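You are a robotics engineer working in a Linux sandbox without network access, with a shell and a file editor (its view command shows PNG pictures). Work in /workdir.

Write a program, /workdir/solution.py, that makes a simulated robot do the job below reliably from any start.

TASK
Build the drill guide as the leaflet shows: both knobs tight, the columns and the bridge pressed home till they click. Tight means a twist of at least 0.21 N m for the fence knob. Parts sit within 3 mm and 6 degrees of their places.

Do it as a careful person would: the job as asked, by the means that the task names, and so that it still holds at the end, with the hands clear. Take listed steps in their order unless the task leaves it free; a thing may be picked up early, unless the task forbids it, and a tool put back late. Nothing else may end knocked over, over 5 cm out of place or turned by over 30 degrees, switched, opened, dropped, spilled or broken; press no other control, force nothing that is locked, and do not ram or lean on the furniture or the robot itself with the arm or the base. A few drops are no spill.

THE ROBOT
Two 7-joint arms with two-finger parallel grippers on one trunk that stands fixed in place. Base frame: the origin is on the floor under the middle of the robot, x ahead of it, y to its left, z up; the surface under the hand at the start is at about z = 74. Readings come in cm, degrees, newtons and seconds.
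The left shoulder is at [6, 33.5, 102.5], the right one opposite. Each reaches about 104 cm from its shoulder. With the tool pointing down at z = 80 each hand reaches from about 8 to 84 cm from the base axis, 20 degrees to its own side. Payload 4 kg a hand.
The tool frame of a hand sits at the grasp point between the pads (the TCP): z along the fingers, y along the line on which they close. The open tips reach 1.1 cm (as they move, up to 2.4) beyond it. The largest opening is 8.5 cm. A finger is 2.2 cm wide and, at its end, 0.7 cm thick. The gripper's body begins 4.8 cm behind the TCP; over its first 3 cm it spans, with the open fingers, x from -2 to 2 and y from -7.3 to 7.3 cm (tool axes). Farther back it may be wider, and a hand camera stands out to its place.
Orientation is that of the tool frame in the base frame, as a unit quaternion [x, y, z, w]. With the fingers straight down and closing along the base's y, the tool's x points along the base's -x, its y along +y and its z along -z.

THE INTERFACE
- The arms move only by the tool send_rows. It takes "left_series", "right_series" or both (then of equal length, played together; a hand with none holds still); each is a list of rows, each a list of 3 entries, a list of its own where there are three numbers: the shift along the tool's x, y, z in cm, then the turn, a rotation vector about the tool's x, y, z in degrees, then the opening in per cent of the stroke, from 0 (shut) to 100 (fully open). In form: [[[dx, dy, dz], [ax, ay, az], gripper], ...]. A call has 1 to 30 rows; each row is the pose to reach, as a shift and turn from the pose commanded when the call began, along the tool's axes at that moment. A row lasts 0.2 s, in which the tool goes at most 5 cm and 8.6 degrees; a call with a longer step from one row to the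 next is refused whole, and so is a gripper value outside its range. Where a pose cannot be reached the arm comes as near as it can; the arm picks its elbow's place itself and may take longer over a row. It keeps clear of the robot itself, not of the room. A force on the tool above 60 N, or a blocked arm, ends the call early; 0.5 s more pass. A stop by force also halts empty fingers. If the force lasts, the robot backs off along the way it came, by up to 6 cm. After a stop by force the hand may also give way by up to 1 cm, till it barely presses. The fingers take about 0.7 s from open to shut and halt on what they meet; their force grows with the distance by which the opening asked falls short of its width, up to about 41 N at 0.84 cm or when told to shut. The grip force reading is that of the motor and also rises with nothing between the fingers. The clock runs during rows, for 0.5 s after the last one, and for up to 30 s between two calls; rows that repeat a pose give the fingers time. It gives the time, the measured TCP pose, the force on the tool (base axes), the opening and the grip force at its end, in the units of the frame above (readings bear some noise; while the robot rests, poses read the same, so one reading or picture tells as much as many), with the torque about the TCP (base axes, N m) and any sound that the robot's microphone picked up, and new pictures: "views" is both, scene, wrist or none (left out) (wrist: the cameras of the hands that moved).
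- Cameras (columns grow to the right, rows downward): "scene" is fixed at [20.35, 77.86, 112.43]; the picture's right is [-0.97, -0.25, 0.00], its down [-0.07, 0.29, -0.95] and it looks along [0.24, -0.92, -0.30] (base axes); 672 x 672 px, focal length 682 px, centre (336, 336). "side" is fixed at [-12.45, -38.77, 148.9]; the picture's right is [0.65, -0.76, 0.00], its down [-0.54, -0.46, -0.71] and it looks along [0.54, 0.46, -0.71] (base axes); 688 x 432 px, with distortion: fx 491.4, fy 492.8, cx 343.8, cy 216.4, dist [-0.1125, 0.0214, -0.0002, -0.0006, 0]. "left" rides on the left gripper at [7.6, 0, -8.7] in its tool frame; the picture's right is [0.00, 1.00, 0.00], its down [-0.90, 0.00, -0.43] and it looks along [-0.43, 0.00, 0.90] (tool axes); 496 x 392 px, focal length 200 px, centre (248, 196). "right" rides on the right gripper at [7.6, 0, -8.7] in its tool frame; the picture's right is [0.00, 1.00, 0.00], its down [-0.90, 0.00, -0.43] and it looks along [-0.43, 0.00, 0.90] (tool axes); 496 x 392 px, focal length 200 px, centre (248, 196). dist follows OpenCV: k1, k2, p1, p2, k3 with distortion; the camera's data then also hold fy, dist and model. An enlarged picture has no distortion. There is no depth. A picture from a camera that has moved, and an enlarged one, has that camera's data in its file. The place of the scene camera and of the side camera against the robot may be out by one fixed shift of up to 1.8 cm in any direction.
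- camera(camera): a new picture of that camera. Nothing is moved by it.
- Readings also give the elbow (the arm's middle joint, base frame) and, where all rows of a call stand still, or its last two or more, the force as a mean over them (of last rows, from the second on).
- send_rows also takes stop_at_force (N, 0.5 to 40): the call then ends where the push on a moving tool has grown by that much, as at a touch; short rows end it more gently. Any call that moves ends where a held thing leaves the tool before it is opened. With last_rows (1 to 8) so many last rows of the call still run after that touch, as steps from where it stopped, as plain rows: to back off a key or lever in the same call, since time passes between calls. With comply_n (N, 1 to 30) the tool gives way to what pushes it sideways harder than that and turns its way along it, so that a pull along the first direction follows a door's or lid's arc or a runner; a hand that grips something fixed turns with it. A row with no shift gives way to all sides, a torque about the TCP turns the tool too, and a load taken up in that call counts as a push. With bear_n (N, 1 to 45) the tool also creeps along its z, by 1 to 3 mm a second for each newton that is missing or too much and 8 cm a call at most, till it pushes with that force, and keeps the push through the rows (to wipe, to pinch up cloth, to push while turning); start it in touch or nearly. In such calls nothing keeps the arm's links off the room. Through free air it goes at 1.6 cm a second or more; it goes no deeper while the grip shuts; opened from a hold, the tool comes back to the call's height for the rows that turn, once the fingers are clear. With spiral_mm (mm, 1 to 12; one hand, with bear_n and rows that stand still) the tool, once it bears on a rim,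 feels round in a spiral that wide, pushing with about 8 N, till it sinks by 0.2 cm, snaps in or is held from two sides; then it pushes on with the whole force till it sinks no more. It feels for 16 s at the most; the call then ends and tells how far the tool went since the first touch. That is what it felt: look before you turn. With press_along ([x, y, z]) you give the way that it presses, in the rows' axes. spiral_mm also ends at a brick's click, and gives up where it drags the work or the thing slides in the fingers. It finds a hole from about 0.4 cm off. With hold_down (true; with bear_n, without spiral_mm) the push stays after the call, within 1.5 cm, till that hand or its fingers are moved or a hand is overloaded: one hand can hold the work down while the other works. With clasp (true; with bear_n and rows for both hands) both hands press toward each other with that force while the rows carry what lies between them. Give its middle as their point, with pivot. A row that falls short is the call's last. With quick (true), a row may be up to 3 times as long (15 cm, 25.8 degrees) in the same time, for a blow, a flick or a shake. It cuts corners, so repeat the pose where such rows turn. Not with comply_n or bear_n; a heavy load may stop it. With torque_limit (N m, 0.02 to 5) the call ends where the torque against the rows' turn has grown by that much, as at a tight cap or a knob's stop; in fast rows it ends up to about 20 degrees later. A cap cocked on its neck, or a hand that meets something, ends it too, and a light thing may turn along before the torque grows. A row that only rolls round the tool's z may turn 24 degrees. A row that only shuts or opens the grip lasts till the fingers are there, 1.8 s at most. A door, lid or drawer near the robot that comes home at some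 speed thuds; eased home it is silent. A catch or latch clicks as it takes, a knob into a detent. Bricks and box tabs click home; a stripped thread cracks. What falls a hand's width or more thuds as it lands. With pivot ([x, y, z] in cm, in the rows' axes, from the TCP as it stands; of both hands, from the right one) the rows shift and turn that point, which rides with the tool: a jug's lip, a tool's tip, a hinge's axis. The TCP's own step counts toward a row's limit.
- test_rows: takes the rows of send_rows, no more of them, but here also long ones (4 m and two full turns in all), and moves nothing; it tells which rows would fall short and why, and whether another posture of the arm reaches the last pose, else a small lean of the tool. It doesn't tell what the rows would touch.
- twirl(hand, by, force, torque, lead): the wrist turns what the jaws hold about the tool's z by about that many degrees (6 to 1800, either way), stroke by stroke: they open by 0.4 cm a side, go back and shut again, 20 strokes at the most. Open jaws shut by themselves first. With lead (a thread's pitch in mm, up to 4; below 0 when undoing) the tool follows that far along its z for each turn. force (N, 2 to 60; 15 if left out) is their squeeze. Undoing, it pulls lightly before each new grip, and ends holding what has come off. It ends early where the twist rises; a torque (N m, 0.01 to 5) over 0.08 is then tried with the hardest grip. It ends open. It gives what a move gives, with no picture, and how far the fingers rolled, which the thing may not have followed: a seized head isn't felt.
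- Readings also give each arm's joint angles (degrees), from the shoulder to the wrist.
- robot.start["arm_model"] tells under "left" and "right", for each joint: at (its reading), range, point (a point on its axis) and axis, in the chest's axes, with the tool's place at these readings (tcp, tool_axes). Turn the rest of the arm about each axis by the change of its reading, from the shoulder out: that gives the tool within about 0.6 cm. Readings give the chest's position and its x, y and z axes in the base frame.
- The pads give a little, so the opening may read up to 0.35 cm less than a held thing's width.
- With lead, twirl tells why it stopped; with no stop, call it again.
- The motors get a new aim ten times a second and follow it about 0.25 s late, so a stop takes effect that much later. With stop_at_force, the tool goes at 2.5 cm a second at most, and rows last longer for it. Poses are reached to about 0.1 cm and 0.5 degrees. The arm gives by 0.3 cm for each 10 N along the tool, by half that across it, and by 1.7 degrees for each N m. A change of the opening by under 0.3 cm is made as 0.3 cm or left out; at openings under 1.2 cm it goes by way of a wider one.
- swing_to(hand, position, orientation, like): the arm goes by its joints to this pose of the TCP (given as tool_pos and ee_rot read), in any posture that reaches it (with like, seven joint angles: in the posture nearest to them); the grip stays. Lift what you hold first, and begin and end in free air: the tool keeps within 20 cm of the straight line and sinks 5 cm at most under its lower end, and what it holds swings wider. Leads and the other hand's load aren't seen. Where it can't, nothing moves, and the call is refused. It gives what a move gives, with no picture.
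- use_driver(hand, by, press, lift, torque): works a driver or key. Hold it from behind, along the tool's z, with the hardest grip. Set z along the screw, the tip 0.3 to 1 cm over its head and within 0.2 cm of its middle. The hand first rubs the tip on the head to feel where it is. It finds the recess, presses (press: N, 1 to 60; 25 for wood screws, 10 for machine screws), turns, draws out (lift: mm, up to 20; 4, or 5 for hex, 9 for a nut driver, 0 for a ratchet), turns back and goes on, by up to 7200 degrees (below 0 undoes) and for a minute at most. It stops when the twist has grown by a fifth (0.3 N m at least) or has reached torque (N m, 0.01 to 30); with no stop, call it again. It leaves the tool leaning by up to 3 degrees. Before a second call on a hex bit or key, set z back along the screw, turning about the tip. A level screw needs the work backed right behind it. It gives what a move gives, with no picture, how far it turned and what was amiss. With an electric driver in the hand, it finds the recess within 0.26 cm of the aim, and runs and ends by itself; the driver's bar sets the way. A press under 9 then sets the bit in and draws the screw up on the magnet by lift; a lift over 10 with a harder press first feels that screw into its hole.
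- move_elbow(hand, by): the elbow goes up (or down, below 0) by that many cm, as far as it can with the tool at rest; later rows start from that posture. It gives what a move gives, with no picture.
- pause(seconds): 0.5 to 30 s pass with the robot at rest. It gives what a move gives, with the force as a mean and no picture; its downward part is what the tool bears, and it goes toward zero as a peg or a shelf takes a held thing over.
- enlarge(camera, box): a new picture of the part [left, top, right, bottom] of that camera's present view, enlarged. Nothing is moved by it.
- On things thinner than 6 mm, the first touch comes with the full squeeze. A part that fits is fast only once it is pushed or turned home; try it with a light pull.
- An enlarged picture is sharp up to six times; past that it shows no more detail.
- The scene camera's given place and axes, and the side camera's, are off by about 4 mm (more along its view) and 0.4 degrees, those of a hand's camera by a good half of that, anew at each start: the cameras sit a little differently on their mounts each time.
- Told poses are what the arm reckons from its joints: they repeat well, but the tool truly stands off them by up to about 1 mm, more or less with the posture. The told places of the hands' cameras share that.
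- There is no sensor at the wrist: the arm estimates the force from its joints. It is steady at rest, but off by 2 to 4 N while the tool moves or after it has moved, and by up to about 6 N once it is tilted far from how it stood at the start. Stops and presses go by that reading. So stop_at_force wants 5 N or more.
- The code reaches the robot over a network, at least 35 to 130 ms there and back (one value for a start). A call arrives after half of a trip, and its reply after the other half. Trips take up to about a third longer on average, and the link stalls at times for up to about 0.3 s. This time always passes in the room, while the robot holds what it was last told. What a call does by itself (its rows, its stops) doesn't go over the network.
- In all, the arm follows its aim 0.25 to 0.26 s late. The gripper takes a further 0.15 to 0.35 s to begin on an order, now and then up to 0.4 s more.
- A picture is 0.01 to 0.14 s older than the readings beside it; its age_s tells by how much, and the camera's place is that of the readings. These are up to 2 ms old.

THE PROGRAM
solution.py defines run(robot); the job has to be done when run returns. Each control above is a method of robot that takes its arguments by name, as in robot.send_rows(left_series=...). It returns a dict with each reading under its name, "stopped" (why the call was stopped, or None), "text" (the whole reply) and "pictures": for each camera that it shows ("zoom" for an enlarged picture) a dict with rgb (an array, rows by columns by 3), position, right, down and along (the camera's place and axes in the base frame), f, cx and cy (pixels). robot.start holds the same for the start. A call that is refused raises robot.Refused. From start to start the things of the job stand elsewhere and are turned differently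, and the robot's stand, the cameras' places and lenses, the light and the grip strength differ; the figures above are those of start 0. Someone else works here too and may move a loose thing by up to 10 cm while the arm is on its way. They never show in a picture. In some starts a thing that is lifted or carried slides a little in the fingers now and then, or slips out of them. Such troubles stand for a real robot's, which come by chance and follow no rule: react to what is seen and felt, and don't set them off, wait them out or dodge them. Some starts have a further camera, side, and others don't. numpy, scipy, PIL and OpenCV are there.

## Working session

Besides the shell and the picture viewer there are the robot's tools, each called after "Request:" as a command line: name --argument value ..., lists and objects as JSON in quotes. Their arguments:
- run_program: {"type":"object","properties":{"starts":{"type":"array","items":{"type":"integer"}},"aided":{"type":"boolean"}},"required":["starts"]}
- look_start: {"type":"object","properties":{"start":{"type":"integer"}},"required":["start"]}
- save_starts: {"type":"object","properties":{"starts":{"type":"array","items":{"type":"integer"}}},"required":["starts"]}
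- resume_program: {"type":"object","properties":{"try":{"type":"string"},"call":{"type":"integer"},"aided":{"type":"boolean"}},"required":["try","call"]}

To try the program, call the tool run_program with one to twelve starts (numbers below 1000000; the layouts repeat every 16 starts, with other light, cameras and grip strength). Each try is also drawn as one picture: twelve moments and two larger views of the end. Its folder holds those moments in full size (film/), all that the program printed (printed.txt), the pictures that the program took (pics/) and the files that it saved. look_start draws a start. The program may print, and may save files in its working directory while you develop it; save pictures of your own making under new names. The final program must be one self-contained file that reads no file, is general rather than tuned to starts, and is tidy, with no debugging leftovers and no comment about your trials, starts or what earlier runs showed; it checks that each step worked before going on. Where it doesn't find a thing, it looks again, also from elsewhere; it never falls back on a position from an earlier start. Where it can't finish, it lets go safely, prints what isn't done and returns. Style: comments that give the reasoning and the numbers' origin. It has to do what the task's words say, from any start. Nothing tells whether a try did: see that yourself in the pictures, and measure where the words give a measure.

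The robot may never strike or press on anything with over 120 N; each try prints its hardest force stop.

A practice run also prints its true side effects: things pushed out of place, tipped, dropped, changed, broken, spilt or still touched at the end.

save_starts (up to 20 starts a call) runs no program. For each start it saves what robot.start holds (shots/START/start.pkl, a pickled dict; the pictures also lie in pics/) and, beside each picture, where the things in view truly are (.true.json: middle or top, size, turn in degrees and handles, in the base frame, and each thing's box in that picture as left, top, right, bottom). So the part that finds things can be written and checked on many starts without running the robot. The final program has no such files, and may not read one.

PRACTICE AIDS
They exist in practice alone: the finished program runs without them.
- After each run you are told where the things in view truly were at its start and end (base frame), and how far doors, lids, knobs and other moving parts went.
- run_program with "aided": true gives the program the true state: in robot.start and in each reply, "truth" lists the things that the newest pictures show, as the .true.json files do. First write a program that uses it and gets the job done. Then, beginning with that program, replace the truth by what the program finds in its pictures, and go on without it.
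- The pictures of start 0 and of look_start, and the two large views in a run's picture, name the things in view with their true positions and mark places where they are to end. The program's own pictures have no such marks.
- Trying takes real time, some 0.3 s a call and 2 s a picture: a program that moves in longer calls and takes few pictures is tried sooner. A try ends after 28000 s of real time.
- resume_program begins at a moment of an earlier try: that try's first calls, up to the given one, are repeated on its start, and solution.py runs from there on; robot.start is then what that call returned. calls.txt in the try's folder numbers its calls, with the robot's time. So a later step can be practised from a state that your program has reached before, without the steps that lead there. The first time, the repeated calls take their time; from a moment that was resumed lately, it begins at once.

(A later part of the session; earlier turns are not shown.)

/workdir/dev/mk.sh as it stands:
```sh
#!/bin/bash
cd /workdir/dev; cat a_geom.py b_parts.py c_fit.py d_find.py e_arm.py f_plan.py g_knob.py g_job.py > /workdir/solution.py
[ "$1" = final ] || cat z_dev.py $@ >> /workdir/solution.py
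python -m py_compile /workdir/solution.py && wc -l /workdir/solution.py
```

```bash
cd /workdir/dev; cat t24.py dv.py lg.sh knobs.py replay.py
```

```text
from dv import *
for n in range(16):
  if n not in SURV: continue
  d,V,b=bench_of(n); st=pickle.load(open(glob.glob('/workdir/runs/018_start29/log.pkl')[0],'rb'))[0]
  class R: start=st; Refused=Exception
  j=Job(R()); j.bench=b
  for at in COLUMN_RACK: b.loose.append(Part(COLUMN,b.board@pose(at)))
  for t in d['truth']:
      if t['name']=='guide carriage': b.loose.append(Part(CARRIAGE,pose([*t['centre'][:2],75.2],rot_z(t['yaw']+90))))
  b.built=[(s.kind,s.seat) for s in STEPS[:4]]
  for step in STEPS[2:4]:
    hand, helper = sorted(j.hands, key=lambda h: -h.side * step.seat[1, 3])
    sp=Spinner(hand, apply(b.base, step.seat[:3, 3]))
    start = min(range(0, LONG_STROKE - SHORT_STROKE + 1, 20), key=lambda a: sp.at(a + SHORT_STROKE / 2)[:2, 0] @ [0.5, helper.side])
    t=time.time(); T=steadying_pose(b,helper,[sp.at(start+k*30) for k in range(3)])
    print(n,hand.name,start,'cam %.0f'%yaw_of(sp.at(start+30)),T[:3,3]-b.base[:3,3],lean_and_spin(T[:3,:3])[0],'cam %.0f'%yaw_of(T),'%.1fs'%(time.time()-t))
  if n>5: break
import pickle,sys,json,glob,time,os
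for _f in ('a_geom','b_parts','c_fit','d_find','e_arm','f_plan','g_knob','g_job'):
    if os.path.exists(f'/workdir/dev/{_f}.py'): exec(compile(open(f'/workdir/dev/{_f}.py').read(),f'/workdir/dev/{_f}.py','exec'))
from meas import load,save,plane
np.set_printoptions(precision=2,suppress=True,linewidth=170)
def draw(view,items,scale=1,gamma=.75):
    im=cv2.resize((255*(view.rgb/255.)**gamma).astype(np.uint8),None,fx=scale,fy=scale,interpolation=cv2.INTER_CUBIC)
    for shape,T,*col in items:
        p=Edges(shape,T,view).points
        for q in (view.project(apply(T,p))+.5)*scale-.5: cv2.circle(im,(int(q[0]*8),int(q[1]*8)),6,col[0] if col else (255,0,255),-1,cv2.LINE_AA,3)
    return im
def crop(view,items,centre,size,out=300):
    s=out/(size*view.scale(centre)); c=view.project(centre)
    M=np.array([[s,0,out/2-s*c[0]],[0,s,out/2-s*c[1]]])
    im=cv2.warpAffine((255*(view.rgb/255.)**.75).astype(np.uint8),M,(out,out),flags=cv2.INTER_CUBIC)
    for shape,T,*col in items:
        p=Edges(shape,T,view).points
        for q in view.project(apply(T,p))*s+M[:,2]: cv2.circle(im,(int(q[0]*8),int(q[1]*8)),6,col[0] if col else (255,0,255),-1,cv2.LINE_AA,3)
    return im
def pic_of(v): return dict(position=v.eye,right=v.frame[:3,0],down=v.frame[:3,1],along=v.frame[:3,2],f=v.f,cx=v.middle[0]+.5,cy=v.middle[1]+.5,rgb=v.rgb)
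SURV={int(f.split('start')[1].split('/')[0]):f for f in glob.glob('/workdir/runs/01[345]_start*/log.pkl')}
NAMES={'drill bush':BUSH,'edge fence':FENCE,'spring seat':SEAT,'return spring':SPRING,'guide carriage':CARRIAGE,'depth stop':STOP,'stop ring':RING,'fence knob':KNOB,'guide column':COLUMN,'top bridge':BRIDGE}
def survey(n,cal=True):
    d=pickle.load(open(SURV[n],'rb')); lens={h:Lens() for h in('left','right')}
    V={}
    for l in d['log']: V.setdefault(l['tag'],[]).append(View(l['pic'],lens[l['hand']]))
    B=min((np.array(t['centre']) for t in d['truth'] if t['name']=='guide column'),key=lambda c:c[1])-[9,18.5,0]; B[2]=75.2
    T=pose(B); f=f'/workdir/dev/cache/cal{n}.pkl'
    if cal:
        if not os.path.exists(f):
            T,s=calibrate(V['base']+V['close'],pose(B+[.3,-.3,0],rot_z(1.)),.003); pickle.dump((T,s,{h:lens[h].mount for h in lens}),open(f,'wb'))
        T,s,M=pickle.load(open(f,'rb'))
        for h in M: lens[h].mount=M[h]
        d['support']=s
    g=np.array([(x,y,0) for x in np.arange(-19,13,1.) for y in np.arange(-28,29,1.)])+B
    for l in lens.values():
        l.gains=(BOARD_RGB/np.median(np.vstack([sample(v.rgb,v.project(g)[v.inside(v.project(g))][None])[0] for v in V['survey'] if v.lens is l]),0)).astype(np.float32)
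    d['B']=B; d['lens']=lens
    return d,V,T
def truth_err(kind,T,truth):
    best=None
    for t in truth:
        if NAMES.get(t['name']) is kind:
            pts=kind.shape.skin()[0]; c=apply(T,(pts.min(0)+pts.max(0))/2)
            e=c-np.array(t['centre'])
            if best is None or norm(e)<norm(best[0]): best=(e,t)
    if best is None: return False,'no truth'
    e,t=best; a,b=tilt_of(T),t['tilt']
    if kind.reversible: a,b=min(a,180-a),min(b,180-b)
    ok=norm(e)<.6 and abs(a-b)<15 and (kind.round or abs(wrap(yaw_of(T)-t['yaw']-90))<10 or b>40)
    return ok,('OK ' if ok else '-- ')+'%s tilt %3.0f/%3d'%(e,a,b)+('' if kind.round else ' yaw %4.0f/%4.0f'%(yaw_of(T),wrap(t['yaw']+90)))
def bench_of(n):
    d,V,T=survey(n); views=V['survey']+V['start']
    b=Bench(74.); b.base=T; b.find_board(views); b.find_clutter(views)
    return d,V,b
#!/bin/bash
# lg.sh run [from to]: compact log
f=/workdir/runs/$1/dev.txt
sed -E 's/!! (left|right) joints allow a turn about the tool.s z of: \[[-0-9., ]*\] ?\|?//; s/\(left hand\)//; s/\(right hand\)//; s/the force on the tool changed by as much as was asked.*/TOUCH/; s/; the commanded pose now lies.*//; s/stop_at_force/saf/; s/ +/ /g' $f | awk -v a=${2:-0} -v b=${3:-99999} '($1+0>=a && $1+0<=b)'
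import pickle,sys,numpy as np
from scipy.spatial.transform import Rotation
s,L=pickle.load(open('/workdir/runs/%s/log.pkl'%sys.argv[1],'rb'))
for i in range(int(sys.argv[2])-1,int(sys.argv[3])):
    n,k,r=L[i]
    if n!='send_rows': continue
    h='left' if 'left_series' in k else 'right'
    if len(sys.argv)>4: h=sys.argv[4]
    p=np.array(r[h+'_tool_pos']); R=Rotation.from_quat(r[h+'_ee_rot']).as_matrix()
    T=r.get('truth') or []
    kn=[t for t in T if t['name']=='fence knob']; b=[t for t in T if t['name']=='guide base']
    kn=min(kn,key=lambda t:np.linalg.norm(t['centre'][:2]-p[:2])) if kn else None
    print(i+1,'hand %.1f'%np.degrees(np.arctan2(R[1,0],R[0,0])),p,'F',r[h+'_force'],'M',r[h+'_moment'],'w',r[h+'_gripper_width'],kn and (kn['centre'],kn['yaw']),b and (b[0]['centre'][:2],b[0]['yaw']))
"""replay(run, upto): runs the current dev code on a logged try; stops at call `upto` and gives the frames."""
import pickle, sys, numpy as np
class Stop(BaseException): pass
def replay(run, upto, src=None, quiet=True):
    start, log = pickle.load(open('/workdir/runs/%s/log.pkl' % run, 'rb'))
    G = {'__name__': 'offline'}
    exec(compile(open(src or '/workdir/runs/%s/solution.py' % run).read(), 'sol', 'exec'), G)
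    if quiet: G['_say'] = lambda *a: None
    class R:
        class Refused(Exception): pass
        n = 0
        def __getattr__(s, name):
            def f(**k):
                if s.n >= upto: 
                    e = Stop(); fr = sys._getframe(); e.frames = {}
                    while fr: e.frames.setdefault(fr.f_code.co_name, dict(fr.f_locals)); fr = fr.f_back
                    raise e
                nm, kk, r = log[s.n]; s.n += 1
                assert nm == name, (s.n, nm, name)
                if isinstance(r, str): raise s.Refused(r)
                return r
            return f
    r = R(); r.start = start
    try: G['run'](r)
    except Stop as e: return G, e.frames, log
```

```bash
cd /workdir/dev; export OMP_NUM_THREADS=1; sed -i 's/^for n in range(16):/for n in sorted(SURV):/; s/if n>5: break/if n>21: break/' t24.py; timeout 500 python t24.py
```

```text
16 right 0 cam 165 [5.14 6.85 4.09] [-8.49  8.49  0.  ] cam 20 0.1s
16 left 0 cam 40 [ 5.15 -6.84  4.09] [8.49 8.49 0.  ] cam -20 0.1s
17 right 0 cam 165 [5.14 6.85 4.09] [-8.49  8.49  0.  ] cam 20 0.1s
17 left 0 cam 50 [ 5.15 -6.85  4.09] [8.49 8.49 0.  ] cam -20 0.1s
18 right 0 cam 165 [5.43 7.13 4.19] [-15.56  15.56   0.  ] cam 18 0.1s
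18 left 0 cam 40 [ 5.42 -7.13  4.16] [15.56 15.56  0.  ] cam 78 0.1s
19 right 200 cam -40 [5.15 6.85 4.09] [-8.49  8.49  0.  ] cam 20 0.1s
19 left 0 cam 45 [ 5.15 -6.85  4.09] [8.49 8.49 0.  ] cam 1 0.1s
20 right 200 cam -40 [5.16 6.84 4.09] [-8.49  8.49  0.  ] cam 20 0.1s
20 left 0 cam 60 [-1.62 -7.99  4.08] [12.  0.  0.] cam 39 0.1s
21 right 200 cam -40 [5.14 6.86 4.09] [-8.49  8.49  0.  ] cam 20 0.1s
21 left 0 cam 45 [-1.59 -7.99  4.08] [12.  0.  0.] cam -39 0.1s
22 right 0 cam 170 [5.13 6.86 4.09] [-8.49  8.49  0.  ] cam 20 0.1s
22 left 0 cam 40 [ 4.82 -6.98  4.04] [12.  0.  0.] cam -20 0.1s
```

```bash
cd /workdir/dev; cat a_geom.py c_fit.py
```

```text
import collections
import functools
import itertools

import cv2
import numpy as np
from scipy import ndimage
from scipy.spatial.transform import Rotation

UP = np.array([0.0, 0.0, 1.0])


# ---------------------------------------------------------------------------
# Poses (4 x 4 matrices; cm and degrees throughout)
# ---------------------------------------------------------------------------

def norm(v):
    return np.linalg.norm(v, axis=-1)


def unit(v):
    v = np.asarray(v, float)
    return v / np.maximum(norm(v), 1e-9)[..., None]


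def rot(vector):
    return Rotation.from_rotvec(np.radians(vector)).as_matrix()


def rotvec(R):
    return np.degrees(Rotation.from_matrix(R).as_rotvec())


def rot_z(angle):
    return rot(np.multiply.outer(angle, UP))


def rot_between(a, b):
    """The shortest turn that takes direction a to direction b."""
    axis = np.cross(a, b)
    angle = np.degrees(np.arctan2(norm(axis), np.dot(a, b)))
    if norm(axis) < 1e-6:
        axis = np.cross(a, [0.6, 0.48, 0.64])
    return rot(unit(axis) * angle)


def angle_about(a, b, axis):
    return np.degrees(np.arctan2((np.cross(a, b) * axis).sum(-1), (a * b).sum(-1)))


def wrap(angle):
    return (angle + 180.0) % 360.0 - 180.0


def pose(p=(0, 0, 0), R=np.eye(3)):
    p, R = np.asarray(p, float), np.asarray(R, float)
    T = np.zeros(np.broadcast_shapes(p.shape[:-1], R.shape[:-2]) + (4, 4))
    T[..., :3, :3], T[..., :3, 3], T[..., 3, 3] = R, p, 1.0
    return T


def inv(T):
    return np.linalg.inv(T)


def apply(T, points):
    """Points (n, 3) in the frame T, or in each of a stack of frames."""
    points = np.asarray(points, float)
    if T.ndim == 2:
        return points @ T[:3, :3].T + T[:3, 3]
    return points @ np.swapaxes(T[..., :3, :3], -1, -2) + T[..., None, :3, 3]


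def shifted(T, shift):
    T = T.copy()
    T[..., :3, 3] += shift
    return T


def near(a, b, cm, degrees):
    return norm(a[:3, 3] - b[:3, 3]) < cm and norm(rotvec(a[:3, :3].T @ b[:3, :3])) < degrees


def tilt_of(T):
    return np.degrees(np.arccos(np.clip(T[..., 2, 2], -1, 1)))


def yaw_of(T):
    return np.degrees(np.arctan2(T[1, 0], T[0, 0]))


# ---------------------------------------------------------------------------
# Shapes: one description serves for pictures, for hiding and for clearance
# ---------------------------------------------------------------------------

class Prism:
    """An upright prism on a rounded rectangle; a cylinder is the fully rounded case."""

    def __init__(self, x, y, half_x, half_y, z0, z1, radius=0.0, turn=0.0, chamfer=0.0, paint=True):
        self.centre = np.array([x, y], float)
        self.core = np.array([half_x, half_y], float) - radius
        self.z0, self.z1, self.radius, self.chamfer = z0, z1, radius, chamfer
        self.axes = rot_z(turn)[:2, :2]
        self.paint = paint  # whether it has the colour that the shape is known by

    def across(self, points):
        """Signed distance from the side wall."""
        q = np.abs((points[..., :2] - self.centre) @ self.axes) - self.core
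        a, b = q[..., 0], q[..., 1]
        return np.hypot(np.maximum(a, 0), np.maximum(b, 0)) + np.minimum(np.maximum(a, b), 0) - self.radius

    def along(self, points):
        return np.maximum(self.z0 - points[..., 2], points[..., 2] - self.z1)

    def outline(self, step):
        """Points round the wall, and their outward normals."""
        points, normals = [], []
        corners = self.core * np.array([[1, 1], [-1, 1], [-1, -1], [1, -1]])
        arc = max(2, int(np.ceil(self.radius * np.pi / 2 / step)))
        for k in range(4):
            angles = (k + np.append((np.arange(arc) + 0.5) / arc, 1)) * np.pi / 2
            ways = np.stack([np.cos(angles), np.sin(angles)], -1)
            if self.radius > 0:
                points += list(corners[k] + self.radius * ways[:-1])
                normals += list(ways[:-1])
            side = corners[(k + 1) % 4] - corners[k]
            count = int(round(norm(side) / step))
            for i in range(count):
                points.append(corners[k] + side * (i + 0.5) / count + self.radius * ways[-1])
                normals.append(ways[-1])
        flat = np.zeros((len(points), 1))
        return (np.hstack([np.array(points) @ self.axes.T + self.centre, flat]),
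                np.hstack([np.array(normals) @ self.axes.T, flat]))


def disc(diameter, z0, z1, x=0.0, y=0.0, **more):
    return Prism(x, y, diameter / 2, diameter / 2, z0, z1, diameter / 2, **more)


def box(x0, x1, y0, y1, z0, z1, radius=0.0, **more):
    return Prism((x0 + x1) / 2, (y0 + y1) / 2, abs(x1 - x0) / 2, abs(y1 - y0) / 2, z0, z1, radius, **more)


def bar(a, b, width, z0, z1):
    """A strip with round ends from a to b."""
    a, b = np.array(a, float), np.array(b, float)
    turn = np.degrees(np.arctan2(*(b - a)[::-1]))
    return Prism(*(a + b) / 2, norm(b - a) / 2 + width / 2, width / 2, z0, z1, width / 2, turn)


class Shape:
    """A union of prisms less some bores."""

    def __init__(self, solids, bores=(), step=0.25):
        self.solids, self.bores, self.step = list(solids), list(bores), step
        self.round = all(not s.centre.any() and not s.core.any() for s in self.solids + self.bores)
        self._creases = self._skin = self._corners = self._pieces = None
        self._seen = {}
        points = np.vstack(self.corners())
        self.centre = (points.min(0) + points.max(0)) / 2
        self.reach = norm(points - self.centre).max()

    def pieces(self):
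        """A spread-out shape as its single prisms, so that those far from a place can be left out."""
        if self._pieces is None:
            self._pieces = [Shape([s]) for s in self.solids] if not self.bores and len(self.solids) > 1 else [self]
        return self._pieces

    def distance(self, points, hollow=True):
        """Signed distance of points from the surface."""
        nearest = np.full(points.shape[:-1], np.inf)
        for s in self.solids:
            a, b = s.across(points), s.along(points)
            d = np.hypot(np.maximum(a, 0), np.maximum(b, 0)) + np.minimum(np.maximum(a, b), 0)
            nearest = np.minimum(nearest, np.maximum(d, (a + b + s.chamfer) * 0.707) if s.chamfer else d)
        for s in self.bores if hollow else ():
            a, b = s.across(points), s.along(points)
            mouth = np.clip(s.chamfer + b, 0, s.chamfer)
            nearest = np.maximum(nearest, -np.maximum(a - mouth, b - 0.1))
        return nearest

    def corners(self):
        """For each prism, points whose hull it is."""
        if self._corners is None:
            self._corners = []
            for s in self.solids:
                ways = rot_z(np.arange(0, 360, 15 if s.radius else 90) + 0.01)[:, :2, 0]
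                rim = (np.sign(ways) * s.core + s.radius * ways) @ s.axes.T + s.centre
                self._corners.append(np.array([(x, y, z) for x, y in rim for z in (s.z0, s.z1)]))
        return self._corners

    def creases(self):
        """Points on the sharp edges, the way that each edge runs, and whether it is a bore's."""
        if self._creases is None:
            points, ways, bored = [], [], []
            for sign, prisms in ((1, self.solids), (-1, self.bores)):
                for s in prisms:
                    p, n = s.outline(self.step)
                    rims = [(s.z0, s.chamfer), (s.z1, s.chamfer)]
                    if s.chamfer:
                        rims += [(s.z0 + s.chamfer, 0), (s.z1 - s.chamfer, 0)]
                    for z, inset in rims:
                        q = p - sign * inset * n + z * UP
                        # Round a true edge, the solid fills more or less than half of a small circle.
                        ring = [np.cos(t) * n + np.sin(t) * UP for t in (np.arange(16) + 0.5) * np.pi / 8]
                        filled = sum((self.distance(q + 0.03 * r) < 0).astype(int) for r in ring)
                        keep = (filled > 0) & (filled < 16) & (np.abs(filled - 8) > 1)
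                        points.append(q[keep])
                        ways.append(np.cross(UP, n)[keep])
                        bored.append(np.full(keep.sum(), sign < 0))
            self._creases = np.vstack(points), np.vstack(ways), np.concatenate(bored)
        return self._creases

    def flanks(self, eye):
        """Points on the lines where the side walls turn away from an eye."""
        points = [np.zeros((0, 3))]
        for s in self.solids:
            if not hasattr(s, "rim"):
                s.rim = s.outline(0.06 if s.radius else 0.1)[0]
            rays = s.rim[:, :2] - eye[:2]
            ahead = s.centre - eye[:2]
            if s.across(eye) > 0.5:
                bearing = np.arctan2(rays @ [-ahead[1], ahead[0]], rays @ ahead)
                count = max(1, int((s.z1 - s.z0 - 2 * s.chamfer) / self.step))
                heights = s.z0 + s.chamfer + (np.arange(count) + 0.5) / count * (s.z1 - s.z0 - 2 * s.chamfer)
                points += [s.rim[k] + np.outer(heights, UP) for k in (bearing.argmin(), bearing.argmax())]
        return np.vstack(points)

    def hides(self, points, eye, margin, first):
        """Which points it hides from an eye: steps along each ray by the free distance."""
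        ways = unit(eye - points)
        ends = np.minimum(norm(eye - points) - 2.5, norm(points - self.centre) + self.reach)
        out, gone = np.zeros(len(points), bool), np.full(len(points), first)
        live = np.arange(len(points))
        while len(live):
            d = self.distance(points[live] + ways[live] * gone[live, None]) - margin
            out[live[d < 0]] = True
            gone[live] += np.maximum(d, 0.06 + 0.08 * gone[live])
            live = live[(d >= 0) & (gone[live] < ends[live])]
        return out

    def edges(self, eye):
        """The creases and flanks that an eye can see."""
        spun = rot_z(np.degrees(np.arctan2(eye[1], eye[0]))) if self.round else np.eye(3)
        eye = eye @ spun
        flanks = self.flanks(eye)
        points, ways, bored = self.creases()
        points, ways = np.vstack([points, flanks]), np.vstack([ways, np.tile(UP, (len(flanks), 1))])
        # What is hidden changes slowly with the eye's place, so it is kept for cells of about 6 degrees.
        cell = tuple(np.round(10 * unit(eye))) + (round(4 * np.log(norm(eye))), len(points))
        if cell not in self._seen:
            self._seen[cell] = (self.distance(points) > -0.03) & ~self.hides(points, eye, -0.015, 0.1)
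        keep = self._seen[cell]
        return points[keep] @ spun.T, ways[keep] @ spun.T, np.pad(bored, (0, len(flanks)))[keep]

    def skin(self):
        """Points all over the surface, some 3 mm apart, their normals and whether they are painted."""
        if self._skin is None:
            points, normals, painted = [], [], []
            step = max(0.3, self.step)
            for s in self.solids:
                p, n = s.outline(step)
                count = max(2, int(round((s.z1 - s.z0) / step)))
                walls = [(p + (s.z0 + (i + 0.5) / count * (s.z1 - s.z0)) * UP, n) for i in range(count)]
                xs, ys = (np.arange(p[:, k].min() + step / 3, p[:, k].max(), step) for k in (0, 1))
                grid = np.array([(x, y, 0.0) for x in xs for y in ys]).reshape(-1, 3)
                faces = [(grid + z * UP, np.tile(sign * UP, (len(grid), 1))) for z, sign in ((s.z0, -1), (s.z1, 1))]
                for q, m in walls + faces:
                    keep = (self.distance(q + 0.1 * m) > 0.05) & (self.distance(q - 0.1 * m) < 0)
                    points.append(q[keep])
                    normals.append(m[keep])
                    painted.append(np.full(keep.sum(), s.paint))
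            self._skin = np.vstack(points), np.vstack(normals), np.concatenate(painted)
        return self._skin


# ---------------------------------------------------------------------------
# Pictures, and fitting a shape's edges to them
# ---------------------------------------------------------------------------

BOARD_RGB = np.array([140, 118, 91], np.float32)  # the board's brown under middling light


class Lens:
    """What is learnt about a camera: the correction to its told pose, and its colour gains."""

    def __init__(self):
        self.mount, self.gains = np.eye(4), np.ones(3, np.float32)


class View:
    """A picture with its camera. `screens` are the (shape, pose) of the own fingers and their load."""

    def __init__(self, picture, lens, screens=()):
        self.rgb, self.lens, self.screens = np.asarray(picture["rgb"]), lens, list(screens)
        u, _, vt = np.linalg.svd(np.stack([picture["right"], picture["down"], picture["along"]], 1))
        self.told = pose(picture["position"], u @ vt)
        self.f, self.middle = picture["f"], np.array([picture["cx"], picture["cy"]]) - 0.5
        self.colours = {}
        self.logs = np.log(cv2.GaussianBlur(self.rgb.astype(np.float32), (0, 0), 0.7) / BOARD_RGB + 0.05)
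        # The root evens out contrast between black and bright parts.
        self.tone = cv2.GaussianBlur(np.sqrt(self.rgb.astype(np.float32) + 8), (0, 0), 0.9)

    @property
    def frame(self):
        return self.told @ self.lens.mount

    @property
    def eye(self):
        return self.frame[:3, 3]

    def hues(self):
        """Brightness, redness and blueness: logarithms against the board's brown, so light and camera drop out."""
        red, green, blue = np.moveaxis(self.logs + np.log(self.lens.gains), -1, 0)
        return green, red - green, blue - green

    def project(self, points):
        frame = self.frame
        q = (points - frame[:3, 3]) @ frame[:3, :3]
        return self.middle + self.f * q[..., :2] / np.maximum(q[..., 2:], 0.5)

    def inside(self, pixels, margin=3):
        return ((pixels > margin) & (pixels < np.array(self.rgb.shape[1::-1]) - 1 - margin)).all(-1)

    def scale(self, point):
        """Pixels per cm at a point."""
        return self.f / max((point - self.eye) @ self.frame[:3, 2], 0.5)

    def covered(self, bodies):
        """A mask of the pixels that the bodies take up."""
        mask = np.zeros(self.rgb.shape[:2], np.uint8)
        for shape, T in bodies:
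            for corners in shape.corners():
                cv2.fillConvexPoly(mask, cv2.convexHull(np.rint(self.project(apply(T, corners))).astype(np.int32)), 1)
        return mask

    def in_front(self, points, others):
        """Those of the fingers and the other bodies that lie roughly in line with the points."""
        ways = unit(points - self.eye)
        way = unit(ways.mean(0))
        cone, bodies = np.arccos(min((ways @ way).min(), 1)), []
        for shape, T in self.screens + list(others):
            for piece in shape.pieces():
                ahead = apply(T, piece.centre) - self.eye
                if np.arccos(min(unit(ahead) @ way, 1)) < cone + np.arcsin(min((piece.reach + 0.6) / norm(ahead), 1)):
                    bodies.append((piece, T))
        return bodies

    def shows(self, points, others=()):
        """Which points are in the picture and hidden neither by the fingers nor by the other bodies."""
        keep = self.inside(self.project(points))
        for shape, T in self.in_front(points[keep], others) if keep.any() else ():
            back = inv(T)
            keep[keep] = ~shape.hides(apply(back, points[keep]), apply(back, self.eye), 0.08, 0.25)
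        return keep


def sample(image, pixels):
    """The image at pixels (..., n, 2), interpolated."""
    flat = pixels.reshape(-1, pixels.shape[-2], 2).astype(np.float32)
    parts = [cv2.remap(image, flat[i:i + 30000], None, cv2.INTER_LINEAR, borderMode=cv2.BORDER_REPLICATE)
             for i in range(0, len(flat), 30000)]
    return np.concatenate(parts).reshape(pixels.shape[:-1] + image.shape[2:])


class Edges:
    """The edges of a shape at pose T that a view should show, and the contrast found across each."""

    def __init__(self, shape, T, view, others=None, seat=np.eye(4)):
        points, ways, bored = shape.edges(apply(inv(T @ seat), view.eye))
        points, ways = apply(seat, points), ways @ seat[:3, :3].T
        world = apply(T, points)
        keep = view.inside(view.project(world)) if others is None else view.shows(world, others)
        self.view, self.points, self.ways, self.bored = view, points[keep], ways[keep], bored[keep]

    def scan(self, T, reach):
        """Looks `reach` cm to either side of each edge."""
        view, world = self.view, apply(T, self.points)
        self.pixels = view.project(world)
        along = unit(view.project(world + 0.02 * self.ways @ T[:3, :3].T) - self.pixels)
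        self.normals = np.stack([-along[:, 1], along[:, 0]], -1)
        self.span = max(reach * view.scale(world.mean(0)), 2.0)
        self.step = max(0.6, self.span / 14)
        count = int(self.span / self.step)
        offsets = np.arange(-count - 2, count + 3) * self.step
        line = self.pixels[:, None] + offsets[:, None] * self.normals[:, None]
        # Averaging along the edge quiets the grain and edges that cross it.
        tones = sum(sample(view.tone, line + k * along[:, None]) for k in (-2.0, 0.0, 2.0)) / 3
        slope = norm(tones[:, 2:] - tones[:, :-2]) / min(2 * self.step, 2.4)
        a, b, c = slope[:, :-2], slope[:, 1:-1], slope[:, 2:]
        self.peaks = offsets[2:-2] + self.step * np.clip(0.5 * (a - c) / np.minimum(a - 2 * b + c, -1e-6), -0.5, 0.5)
        self.strength = np.where((b >= a) & (b > c) & (b > 0.07), b / (b + 0.35), 0)

    def match(self, T, reach):
        """Takes for each edge the strongest contrast near it."""
        self.scan(T, reach)
        rows, best = np.arange(len(self.points)), (self.strength * np.exp(-(self.peaks / self.span) ** 2)).argmax(1)
        self.found = self.pixels + self.peaks[rows, best, None] * self.normals
        self.weight = self.strength[rows, best]

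    def pulls(self, T):
        """The edges' points, their cm per pixel, and the way in which each moves across itself in the picture."""
        world, frame = apply(T, self.points), self.view.frame
        q = (world - frame[:3, 3]) @ frame[:3, :3]
        pull = np.column_stack([self.normals, -(self.normals * q[:, :2]).sum(1) / q[:, 2]]) @ frame[:3, :3].T
        return world, q[:, 2] / self.view.f, pull

    def misses(self, T, pivot, reach):
        """How far (cm) each match is off, its weight, and its rate under a shift and a turn about the pivot."""
        world, grain, pull = self.pulls(T)
        miss = ((self.found - self.view.project(world)) * self.normals).sum(1) * grain
        close = np.maximum(0.035, 0.8 * grain)
        self.borne = self.weight * np.exp(-0.5 * (miss / close) ** 2)
        # Neighbouring points err together, so each counts as good to 1 mm only.
        weight = self.weight / (1 + (miss / np.maximum(0.4 * reach, close)) ** 2) ** 2 / 0.1 ** 2
        return miss, weight, rates(world, pull, pivot)

    def votes(self, T, pivot, steps, reach, tolerance):
        """For each of many small steps of the pose, the contrast on which the edges then lie."""
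        self.scan(T, reach)
        world, grain, pull = self.pulls(T)
        count = self.peaks.shape[1]
        apart = (np.arange(count) - np.arange(count)[:, None]) * self.step * grain.mean()
        spread = (self.strength[:, None] * np.exp(-0.5 * (apart / max(tolerance, grain.mean())) ** 2)).max(-1)
        at = np.rint(rates(world, pull, pivot) @ steps.T / (grain[:, None] * self.step)).astype(int) + count // 2
        return np.take_along_axis(np.pad(spread, ((0, 0), (1, 1))), np.clip(at + 1, 0, count + 1), 1).sum(0)


def rates(points, pulls, pivot):
    return np.hstack([pulls, np.radians(np.cross(points - pivot, pulls))])


def nudged(T, step, pivot):
    """T turned about the pivot by step[3:] and moved by step[:3]."""
    R = rot(step[3:])
    return pose(pivot + step[:3] + R @ (T[:3, 3] - pivot), R @ T[:3, :3])


class Guide:
    """The base with the parts that sit on it, to be fitted as one shape."""

    def __init__(self, built):
        self.members, self.skin = [(BASE, np.eye(4))] + built, BASE.shape.skin


def edges_in(shape, T, views, others=None):
    if isinstance(shape, Guide):
        bodies = [(kind.shape, T @ seat) for kind, seat in shape.members]
        edges = [Edges(kind.shape, T, view, list(others or ()) + bodies[:k] + bodies[k + 1:], seat) for view in views
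                 for k, (kind, seat) in enumerate(shape.members) if kind is not SPRING]  # a coil has no clean edge
    else:
        edges = [Edges(shape, T, view, others) for view in views]
    return [e for e in edges if len(e.points) > 5]


def support(edges):
    """The share of the edges that the pictures bear out. Bores tell which way a part lies, so they count more."""
    borne, bored = (np.concatenate([getattr(e, name) for e in edges]) for name in ("borne", "bored"))
    return float(np.average(borne, weights=np.where(bored, max(1, min(5, 0.4 / max(bored.mean(), 0.01))), 1)))


SCATTER = np.vstack([np.zeros(6), np.random.default_rng(0).uniform(-1, 1, (600, 6))])


def settle(shape, T, views, slack, others=None, axes=np.eye(3)):
    """The pose within the slack whose edges find most contrast, and how much. It keeps a fit off wrong edges."""
    points = shape.skin()[0]
    edges = edges_in(shape, T, views, others)
    if not edges:
        return T, 0.0
    for share in (1.0, 0.45):
        steps = (SCATTER * np.array(slack) * share) @ np.kron(np.eye(2), axes.T)
        pivot = apply(T, points.mean(0))
        reach = share * (max(slack[:3]) + np.radians(max(slack[3:])) * norm(np.ptp(points, axis=0)) / 2) + 0.1
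        votes = sum(e.votes(T, pivot, steps, reach, reach / 7) for e in edges) / sum(len(e.points) for e in edges)
        best = (votes * (1 - 0.03 * norm(SCATTER))).argmax()
        T = nudged(T, steps[best], pivot)
    return T, votes[best]


def fit_pose(shape, T, views, slack, others=(), axes=np.eye(3), reaches=(0.25, 0.15, 0.1, 0.07), prior=None):
    """Moves T till the shape's edges lie on those in the views.

    slack: how far T (or the prior) may be out, in cm along and degrees about the three `axes`.
    Gives the pose and its support.
    """
    centre = shape.skin()[0].mean(0)
    prior = T if prior is None else prior
    basis = np.kron(np.eye(2), axes)
    stiffness = basis @ np.diag(1 / np.maximum(slack, 1e-3) ** 2) @ basis.T
    for round_, reach in enumerate(reaches):
        if round_ % 2 == 0:
            edges = edges_in(shape, T, views, others)
        if not edges:
            return prior, 0.0
        for e in edges:
            e.match(T, reach)
        for _ in range(3):
            pivot, H = apply(T, centre), stiffness.copy()
            g = stiffness @ np.append(apply(prior, centre) - pivot, rotvec(prior[:3, :3] @ T[:3, :3].T))
            for e in edges:
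                miss, weight, J = e.misses(T, pivot, reach)
                H += J.T @ (J * weight[:, None])
                g += J.T @ (weight * miss)
            T = nudged(T, np.linalg.solve(H, g), pivot)
    return T, support(edges)


def calibrate(views, T, height_slack):
    """Finds the base's pose together with the cameras' true seats, from views of it from several sides."""
    height = T[2, 3]
    lenses = list(dict.fromkeys(view.lens for view in views))
    # The base lies level; a hand camera sits some 3 mm and 0.3 degrees off its told place.
    stiffness = 1 / np.array([9, 9, height_slack, 0.01, 0.01, 9] + [0.3] * 6 * len(lenses)) ** 2
    for reach in (0.7, 0.5, 0.35, 0.25, 0.15, 0.1, 0.07):
        edges = edges_in(BASE.shape, T, views, ())
        for e in edges:
            e.match(T, reach)
        for _ in range(3):
            off = [(T[2, 3] - height) * UP, rotvec(T[:3, :3]) * [1, 1, 0]]
            off += [v for lens in lenses for v in (lens.mount[:3, 3], rotvec(lens.mount[:3, :3]))]
            H, g = np.diag(stiffness), -stiffness * np.concatenate(off)
            for e in edges:
                miss, weight, on_base = e.misses(T, T[:3, 3], reach)
                J, first = np.zeros((len(miss), len(g))), 6 + 6 * lenses.index(e.view.lens)
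                world, _, pull = e.pulls(T)
                J[:, :6] = on_base
                J[:, first:first + 6] = -rates(world, pull, e.view.eye) @ np.kron(np.eye(2), e.view.frame[:3, :3])
                H += J.T @ (J * weight[:, None])
                g += J.T @ (weight * miss)
            step = np.linalg.solve(H, g).reshape(-1, 6)
            T = nudged(T, step[0], T[:3, 3])
            for lens, change in zip(lenses, step[1:]):
                lens.mount = lens.mount @ pose(change[:3], rot(change[3:]))
    return T, support(edges)
```

```bash
cd /workdir/dev; ./mk.sh
```

```text
2187 /workdir/solution.py
```

Request:
run_program --starts '[0,33,34,35,36,37,38,39,40,41,43,44]' --aided true

```text
start 0: the simulator could not run this start; take another

start 33: the simulator could not run this start; take another

start 34: the simulator could not run this start; take another

start 35: the program ran to its end; ended at 1424 s after 1053 calls; force stops 0; side effects: none; picture: runs/021_start35/film.png
truly, at the start (base frame, cm): drill bush middle [36.0, 22.0, 76.3], turned -150.0 degrees; edge fence middle [32.6, -3.0, 76.5], turned -90.0 degrees; spring seat middle [61.0, 1.3, 75.4], turned -51.0 degrees; return spring middle [45.1, 23.9, 78.2], turned 47.0 degrees; spring seat middle [57.2, 11.3, 75.7], turned -172.0 degrees; return spring middle [48.5, 15.5, 78.2], turned -90.0 degrees; guide carriage middle [72.4, -17.2, 75.9], turned 102.0 degrees; depth stop middle [35.8, -20.0, 78.2], turned -125.0 degrees; stop ring middle [27.9, 18.1, 75.8], turned -76.0 degrees; fence knob middle [32.5, -12.7, 76.2], turned 72.0 degrees; guide column middle [56.5, 22.0, 83.5], turned 90.0 degrees; fence knob middle [30.1, -21.4, 76.2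], turned 63.0 degrees; guide column middle [56.5, 15.5, 83.5], turned 90.0 degrees; top bridge middle [48.1, -23.4, 76.0], turned 109.0 degrees; guide base middle [47.5, -3.0, 77.1], turned -90.0 degrees; guide parts board middle [44.0, -3.0, 78.0], turned -90.0 degrees
truly, at the end (base frame, cm): drill bush middle [50.0, -3.2, 76.4], turned -58.0 degrees; edge fence middle [43.8, -3.6, 76.5], turned -87.0 degrees; spring seat middle [62.0, 1.3, 75.1], turned -49.0 degrees; return spring middle [45.6, 23.9, 78.2], turned 47.0 degrees; spring seat middle [57.7, 11.3, 75.7], turned -172.0 degrees; return spring middle [49.0, 15.5, 78.2], turned -90.0 degrees; guide carriage middle [72.4, -17.2, 75.9], turned 102.0 degrees; depth stop middle [36.2, -20.0, 78.2], turned -125.0 degrees; stop ring middle [28.4, 18.1, 75.8], turned -76.0 degrees; fence knob middle [44.5, -7.1, 78.6], turned 61.0 degrees; guide column middle [57.0, 22.0, 83.5], turned 90.0 degrees; fence knob middle [44.1, -0.1, 78.6], turned 11.0 degrees; guide column middle [57.0, 15.5, 83.5], turned 90.0 degrees; top bridge middle [48.5, -23.4, 76.0], turned 109.0 degrees; earplug box middle [42.5, -41.5, 79.1], turned -98.0 degrees; blue work t-shirt middle [49.9, 40.7, 79.0], its own corners (two of the hem, then the upper outer ends) [[45.6, 30.8, 74.6], [47.4, 34.0, 74.5], [53.9, 31.0, 77.4], [52.4, 31.0, 74.8]], the middle of its top edge [52.0, 46.6, 82.2], 12% lying open
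knob: the robot refused a move (row 1 steps farther than a row can; nothing moved)
knob: the robot refused a move (row 1 steps farther than a row can; nothing moved)
knob: the robot refused a move (row 1 steps farther than a row can; nothing moved)
knob: the robot refused a move (row 1 steps farther than a row can; nothing moved)
knob: the robot refused a move (row 1 steps farther than a row can; nothing moved)
knob: the knob doesn't come tight
knob: the robot refused a move (row 1 steps farther than a row can; nothing moved)
knob: the robot refused a move (row 1 steps farther than a row can; nothing moved)
knob: the robot refused a move (row 1 steps farther than a row can; nothing moved)
knob: the robot refused a move (row 1 steps farther than a row can; nothing moved)
knob: the robot refused a move (row 1 steps farther than a row can; nothing moved)
knob: the robot refused a move (row 1 steps farther than a row can; nothing moved)
knob: the robot refused a move (row 1 steps farther than a row can; nothing moved)
knob: the robot refused a move (row 1 steps farther than a row can; nothing moved)
knob: the knob doesn't come tight
Stopped: the knob is not in its place. Not done: knob, column, column, spring seat, spring seat, spring, spring, carriage, stop ring, depth stop, bridge

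start 36: the program ran to its end; ended at 172 s after 97 calls; force stops 0; side effects: none; picture: runs/021_start36/film.png
truly, at the start (base frame, cm): drill bush middle [40.2, 11.9, 76.3], turned -128.0 degrees; edge fence middle [34.2, 7.7, 75.8], turned 91.0 degrees; spring seat middle [47.1, 35.3, 75.7], turned -23.0 degrees; return spring middle [55.9, 33.7, 78.2], turned 63.0 degrees; spring seat middle [49.0, 22.0, 75.7], turned 137.0 degrees; return spring middle [49.5, 30.2, 78.2], turned 68.0 degrees; guide carriage middle [65.6, -14.6, 80.6], turned 109.0 degrees; depth stop middle [35.6, -1.6, 78.2], turned -64.0 degrees; stop ring middle [41.6, 21.7, 75.8], turned 12.0 degrees; fence knob middle [33.6, -9.3, 76.2], turned -165.0 degrees; guide column middle [61.5, 32.0, 83.5], turned 90.0 degrees; fence knob middle [57.3, -17.9, 76.2], turned -170.0 degrees; guide column middle [61.5, 25.5, 83.5], turned 90.0 degrees; top bridge middle [48.8, -13.0, 76.0], turned -90.0 degrees; blue work t-shirt middle [54.9, 50.6, 79.0], its own corners (two of the hem, then the upper outer ends) [[50.6, 40.8, 74.6], [52.5, 44.0, 74.5], [58.9, 41.0, 77.4], [57.4, 41.0, 74.8]], the middle of its top edge [57.0, 56.5, 82.2], 12% lying open; grey laundry tub middle [55.5, 51.0, 78.2], turned -90.0 degrees
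truly, at the end (base frame, cm): drill bush middle [54.0, 7.0, 76.4], turned 70.0 degrees; edge fence middle [47.7, 7.0, 76.5], turned -90.0 degrees; spring seat middle [47.1, 35.3, 75.7], turned -23.0 degrees; return spring middle [55.9, 33.7, 78.2], turned 63.0 degrees; spring seat middle [49.0, 22.0, 75.7], turned 137.0 degrees; return spring middle [49.5, 30.2, 78.2], turned 68.0 degrees; guide carriage middle [65.6, -14.6, 80.6], turned 109.0 degrees; depth stop middle [35.6, -1.6, 78.2], turned -64.0 degrees; stop ring middle [41.6, 21.7, 75.8], turned 12.0 degrees; fence knob middle [33.6, -9.3, 76.2], turned -165.0 degrees; guide column middle [61.5, 32.0, 83.5], turned 90.0 degrees; fence knob middle [57.3, -17.9, 76.2], turned -170.0 degrees; guide column middle [61.5, 25.5, 83.5], turned 90.0 degrees; top bridge middle [48.8, -13.0, 76.0], turned -90.0 degrees; earplug box middle [47.5, -31.5, 79.1], turned -98.0 degrees; folded blue work t-shirt middle [50.4, -39.9, 76.9], turned -89.0 degrees
knob: the left hand stopped on its way (out of reach)
knob: the left hand stopped on its way (out of reach)
knob: the left hand stopped on its way (out of reach)
knob: the left hand stopped on its way (out of reach)
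knob: the left hand stopped on its way (out of reach)
knob: the left hand stopped on its way (out of reach)
knob: the left hand stopped on its way (out of reach)
knob: the left hand stopped on its way (out of reach)
knob: the left hand stopped on its way (out of reach)
knob: the left hand stopped on its way (out of reach)
Stopped: the knob is not in its place. Not done: knob, knob, column, column, spring seat, spring seat, spring, spring, carriage, stop ring, depth stop, bridge

start 37: the simulator could not run this start; take another

start 38: the simulator could not run this start; take another

start 39: the program ran to its end; ended at 1556 s after 783 calls; force stops 0; side effects: none; picture: runs/021_start39/film.png
truly, at the start (base frame, cm): drill bush middle [57.7, 22.7, 75.2], turned 168.0 degrees; edge fence middle [35.2, 2.6, 76.5], turned 91.0 degrees; spring seat middle [56.9, -3.3, 75.7], turned 11.0 degrees; return spring middle [49.2, 15.3, 78.2], turned 31.0 degrees; spring seat middle [34.5, 20.5, 75.7], turned 9.0 degrees; return spring middle [44.8, 10.1, 78.2], turned -80.0 degrees; guide carriage middle [60.3, -14.2, 80.6], turned 82.0 degrees; depth stop middle [28.9, -29.8, 78.2], turned -72.0 degrees; stop ring middle [29.2, 8.9, 75.8], turned -142.0 degrees; fence knob middle [51.3, -21.3, 76.2], turned -31.0 degrees; guide column middle [56.5, 17.0, 83.5], turned 90.0 degrees; fence knob middle [36.6, -24.4, 76.2], turned -12.0 degrees; guide column middle [56.5, 10.5, 83.5], turned 90.0 degrees; top bridge middle [43.9, -28.9, 76.0], turned -90.0 degrees; blue work t-shirt middle [49.9, 35.7, 79.0], its own corners (two of the hem, then the upper outer ends) [[45.6, 25.8, 74.6], [47.5, 29.0, 74.5], [53.9, 26.0,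 77.5], [52.4, 26.1, 74.8]], the middle of its top edge [52.0, 41.6, 82.2], 12% lying open; grey laundry tub middle [50.5, 36.1, 78.2], turned -90.0 degrees
truly, at the end (base frame, cm): drill bush middle [49.9, -8.3, 76.4], turned -102.0 degrees; edge fence middle [43.7, -8.0, 76.5], turned -93.0 degrees; spring seat middle [49.7, -13.8, 79.5], turned -1.0 degrees; return spring middle [50.2, -2.8, 83.0], turned -31.0 degrees; spring seat middle [50.2, -2.8, 79.5], turned 159.0 degrees; return spring middle [49.7, -13.7, 83.0], turned -105.0 degrees; guide carriage middle [49.1, -8.2, 86.3], turned -93.0 degrees; depth stop middle [47.3, -5.7, 87.5], turned -103.0 degrees; stop ring middle [49.7, -13.7, 89.6], turned 64.0 degrees; fence knob middle [44.0, -11.5, 78.6], turned 39.0 degrees; guide column middle [50.2, -2.8, 84.7], turned -58.0 degrees; fence knob middle [44.3, -4.5, 78.6], turned -134.0 degrees; guide column middle [49.7, -13.8, 84.7], turned -48.0 degrees; top bridge middle [51.4, -8.3, 92.7], turned -92.0 degrees; earplug box middle [42.5, -46.5, 79.1], turned -98.0 degrees; blue work t-shirt middle [49.9, 35.7, 79.0], its own corners (two of the hem, then the upper outer ends) [[45.6, 25.8, 74.6], [47.5, 29.0, 74.5], [53.9, 26.0, 77.5], [52.4, 26.1, 74.8]], the middle of its top edge [52.0, 41.6, 82.2], 12% lying open
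bush: the bush has left the fingers
bush: the bush has left the fingers
knob: the knob has left the fingers
knob: the robot refused a move (row 1 steps farther than a row can; nothing moved)
knob: the robot refused a move (row 1 steps farther than a row can; nothing moved)
knob: the robot refused a move (row 1 steps farther than a row can; nothing moved)
knob: the robot refused a move (row 1 steps farther than a row can; nothing moved)
knob: the robot refused a move (row 1 steps farther than a row can; nothing moved)
knob: the robot refused a move (row 1 steps farther than a row can; nothing moved)
knob: the robot refused a move (row 1 steps farther than a row can; nothing moved)
knob: the robot refused a move (row 1 steps farther than a row can; nothing moved)
knob: the robot refused a move (row 1 steps farther than a row can; nothing moved)
knob: the robot refused a move (row 1 steps farther than a row can; nothing moved)
knob: the robot refused a move (row 1 steps farther than a row can; nothing moved)
knob: the robot refused a move (row 1 steps farther than a row can; nothing moved)
knob: the robot refused a move (row 1 steps farther than a row can; nothing moved)
knob: the robot refused a move (row 1 steps farther than a row can; nothing moved)
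knob: the robot refused a move (row 1 steps farther than a row can; nothing moved)
The drill guide is built.

start 40: the simulator could not run this start; take another

start 41: the program ran to its end; ended at 1587 s after 892 calls; force stops 0; side effects: none; picture: runs/021_start41/film.png
truly, at the start (base frame, cm): drill bush middle [35.8, 31.1, 75.1], turned -92.0 degrees; edge fence middle [37.6, -3.0, 76.5], turned -90.0 degrees; spring seat middle [45.2, 25.9, 75.7], turned -27.0 degrees; return spring middle [54.2, 19.0, 78.2], turned 11.0 degrees; spring seat middle [41.6, 16.2, 75.7], turned 118.0 degrees; return spring middle [50.0, 21.1, 78.2], turned -179.0 degrees; guide carriage middle [62.9, -23.9, 80.6], turned -5.0 degrees; depth stop middle [63.3, -16.6, 78.2], turned 82.0 degrees; stop ring middle [64.1, 10.5, 75.8], turned -135.0 degrees; fence knob middle [67.1, 6.5, 75.4], turned -80.0 degrees; guide column middle [61.5, 22.0, 83.5], turned 90.0 degrees; fence knob middle [34.9, -26.0, 76.2], turned -96.0 degrees; guide column middle [61.5, 15.5, 83.5], turned 90.0 degrees; top bridge middle [48.8, -23.0, 76.0], turned -90.0 degrees; blue work t-shirt middle [54.9, 40.7, 79.0], its own corners (two of the hem, then the upper outer ends) [[50.6, 30.8, 74.6], [52.4, 34.0, 74.5], [58.9, 31.0, 77.4], [57.4, 31.0, 74.8]], the middle of its top edge [57.0, 46.6, 82.2], 12% lying open; grey laundry tub middle [55.5, 41.0, 78.2], turned -90.0 degrees
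truly, at the end (base frame, cm): drill bush middle [55.3, -2.5, 76.4], turned 179.0 degrees; edge fence middle [49.0, -2.7, 76.5], turned -89.0 degrees; spring seat middle [55.2, 3.0, 79.5], turned 21.0 degrees; return spring middle [55.5, -8.1, 83.0], turned 149.0 degrees; spring seat middle [55.4, -8.1, 79.5], turned -10.0 degrees; return spring middle [55.2, 3.0, 83.0], turned -167.0 degrees; guide carriage middle [54.5, -2.6, 86.3], turned -89.0 degrees; depth stop middle [52.5, -0.1, 87.5], turned 14.0 degrees; stop ring middle [55.4, -8.0, 89.6], turned 139.0 degrees; fence knob middle [49.6, -6.2, 78.6], turned 46.0 degrees; guide column middle [55.2, 2.9, 84.7], turned -45.0 degrees; fence knob middle [49.4, 0.8, 78.6], turned -131.0 degrees; guide column middle [55.4, -8.1, 84.7], turned 59.0 degrees; top bridge middle [56.8, -2.6, 92.7], turned -89.0 degrees; earplug box middle [47.5, -41.5, 79.1], turned -98.0 degrees; blue work t-shirt middle [54.9, 40.7, 79.0], its own corners (two of the hem, then the upper outer ends) [[50.6, 30.8, 74.6], [52.4, 34.0, 74.5], [58.9, 31.0, 77.4], [57.4, 31.0, 74.8]], the middle of its top edge [57.0, 46.6, 82.2], 12% lying open
knob: the robot refused a move (row 1 steps farther than a row can; nothing moved)
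knob: the robot refused a move (row 1 steps farther than a row can; nothing moved)
knob: the robot refused a move (row 1 steps farther than a row can; nothing moved)
knob: the robot refused a move (row 1 steps farther than a row can; nothing moved)
knob: the robot refused a move (row 1 steps farther than a row can; nothing moved)
knob: the robot refused a move (row 1 steps farther than a row can; nothing moved)
knob: the robot refused a move (row 1 steps farther than a row can; nothing moved)
knob: the robot refused a move (row 1 steps farther than a row can; nothing moved)
knob: the robot refused a move (row 1 steps farther than a row can; nothing moved)
knob: the robot refused a move (row 1 steps farther than a row can; nothing moved)
knob: the robot refused a move (row 1 steps farther than a row can; nothing moved)
knob: the robot refused a move (row 1 steps farther than a row can; nothing moved)
knob: the robot refused a move (row 1 steps farther than a row can; nothing moved)
knob: the robot refused a move (row 1 steps farther than a row can; nothing moved)
knob: the robot refused a move (row 1 steps farther than a row can; nothing moved)
spring seat: the spring seat is no longer where it was seen
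The drill guide is built.

start 43: the simulator could not run this start; take another

start 44: the simulator could not run this start; take another
```

```bash
cd /workdir; ls runs | tail -15; for s in 35 36 39 41; do echo == $s; dev/lg.sh 021_start$s | grep -E "END|survey" | cut -c1-200; done; ls runs/021_start0 runs/021_start33 2>&1 | head; free -g
```

```text
018_start30
019_start29
020_start29
021_start0
021_start33
021_start34
021_start35
021_start36
021_start37
021_start38
021_start39
021_start40
021_start41
021_start43
021_start44
== 35
 38 55.5 survey [47.55 -2.92 75.13] yaw 0.06 board [47.53 -2.91 75.08] 
1053 1424.0 END real 3592 cpu 132
== 36
 40 58.6 survey [52.5 6.93 75.28] yaw 0.08 board [52.44 6.95 75.19] 
 97 172.4 END real 1113 cpu 124
== 39
 40 60.5 survey [47.53 -8. 75.2 ] yaw 0.06 board [47.52 -8.03 75.15] 
 783 1556.2 END real 2790 cpu 265
== 41
 38 54.2 survey [52.49 -2.93 75.22] yaw -0.02 board [52.47 -2.93 75.17] 
 892 1587.1 END real 3090 cpu 284
runs/021_start0:
dev.txt
pics
printed.txt
solution.py

runs/021_start33:
dev.txt
pics
printed.txt
               total        used        free      shared  buff/cache   available
Mem:               3           0           3           0           0           3
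Swap:              0           0           0
```

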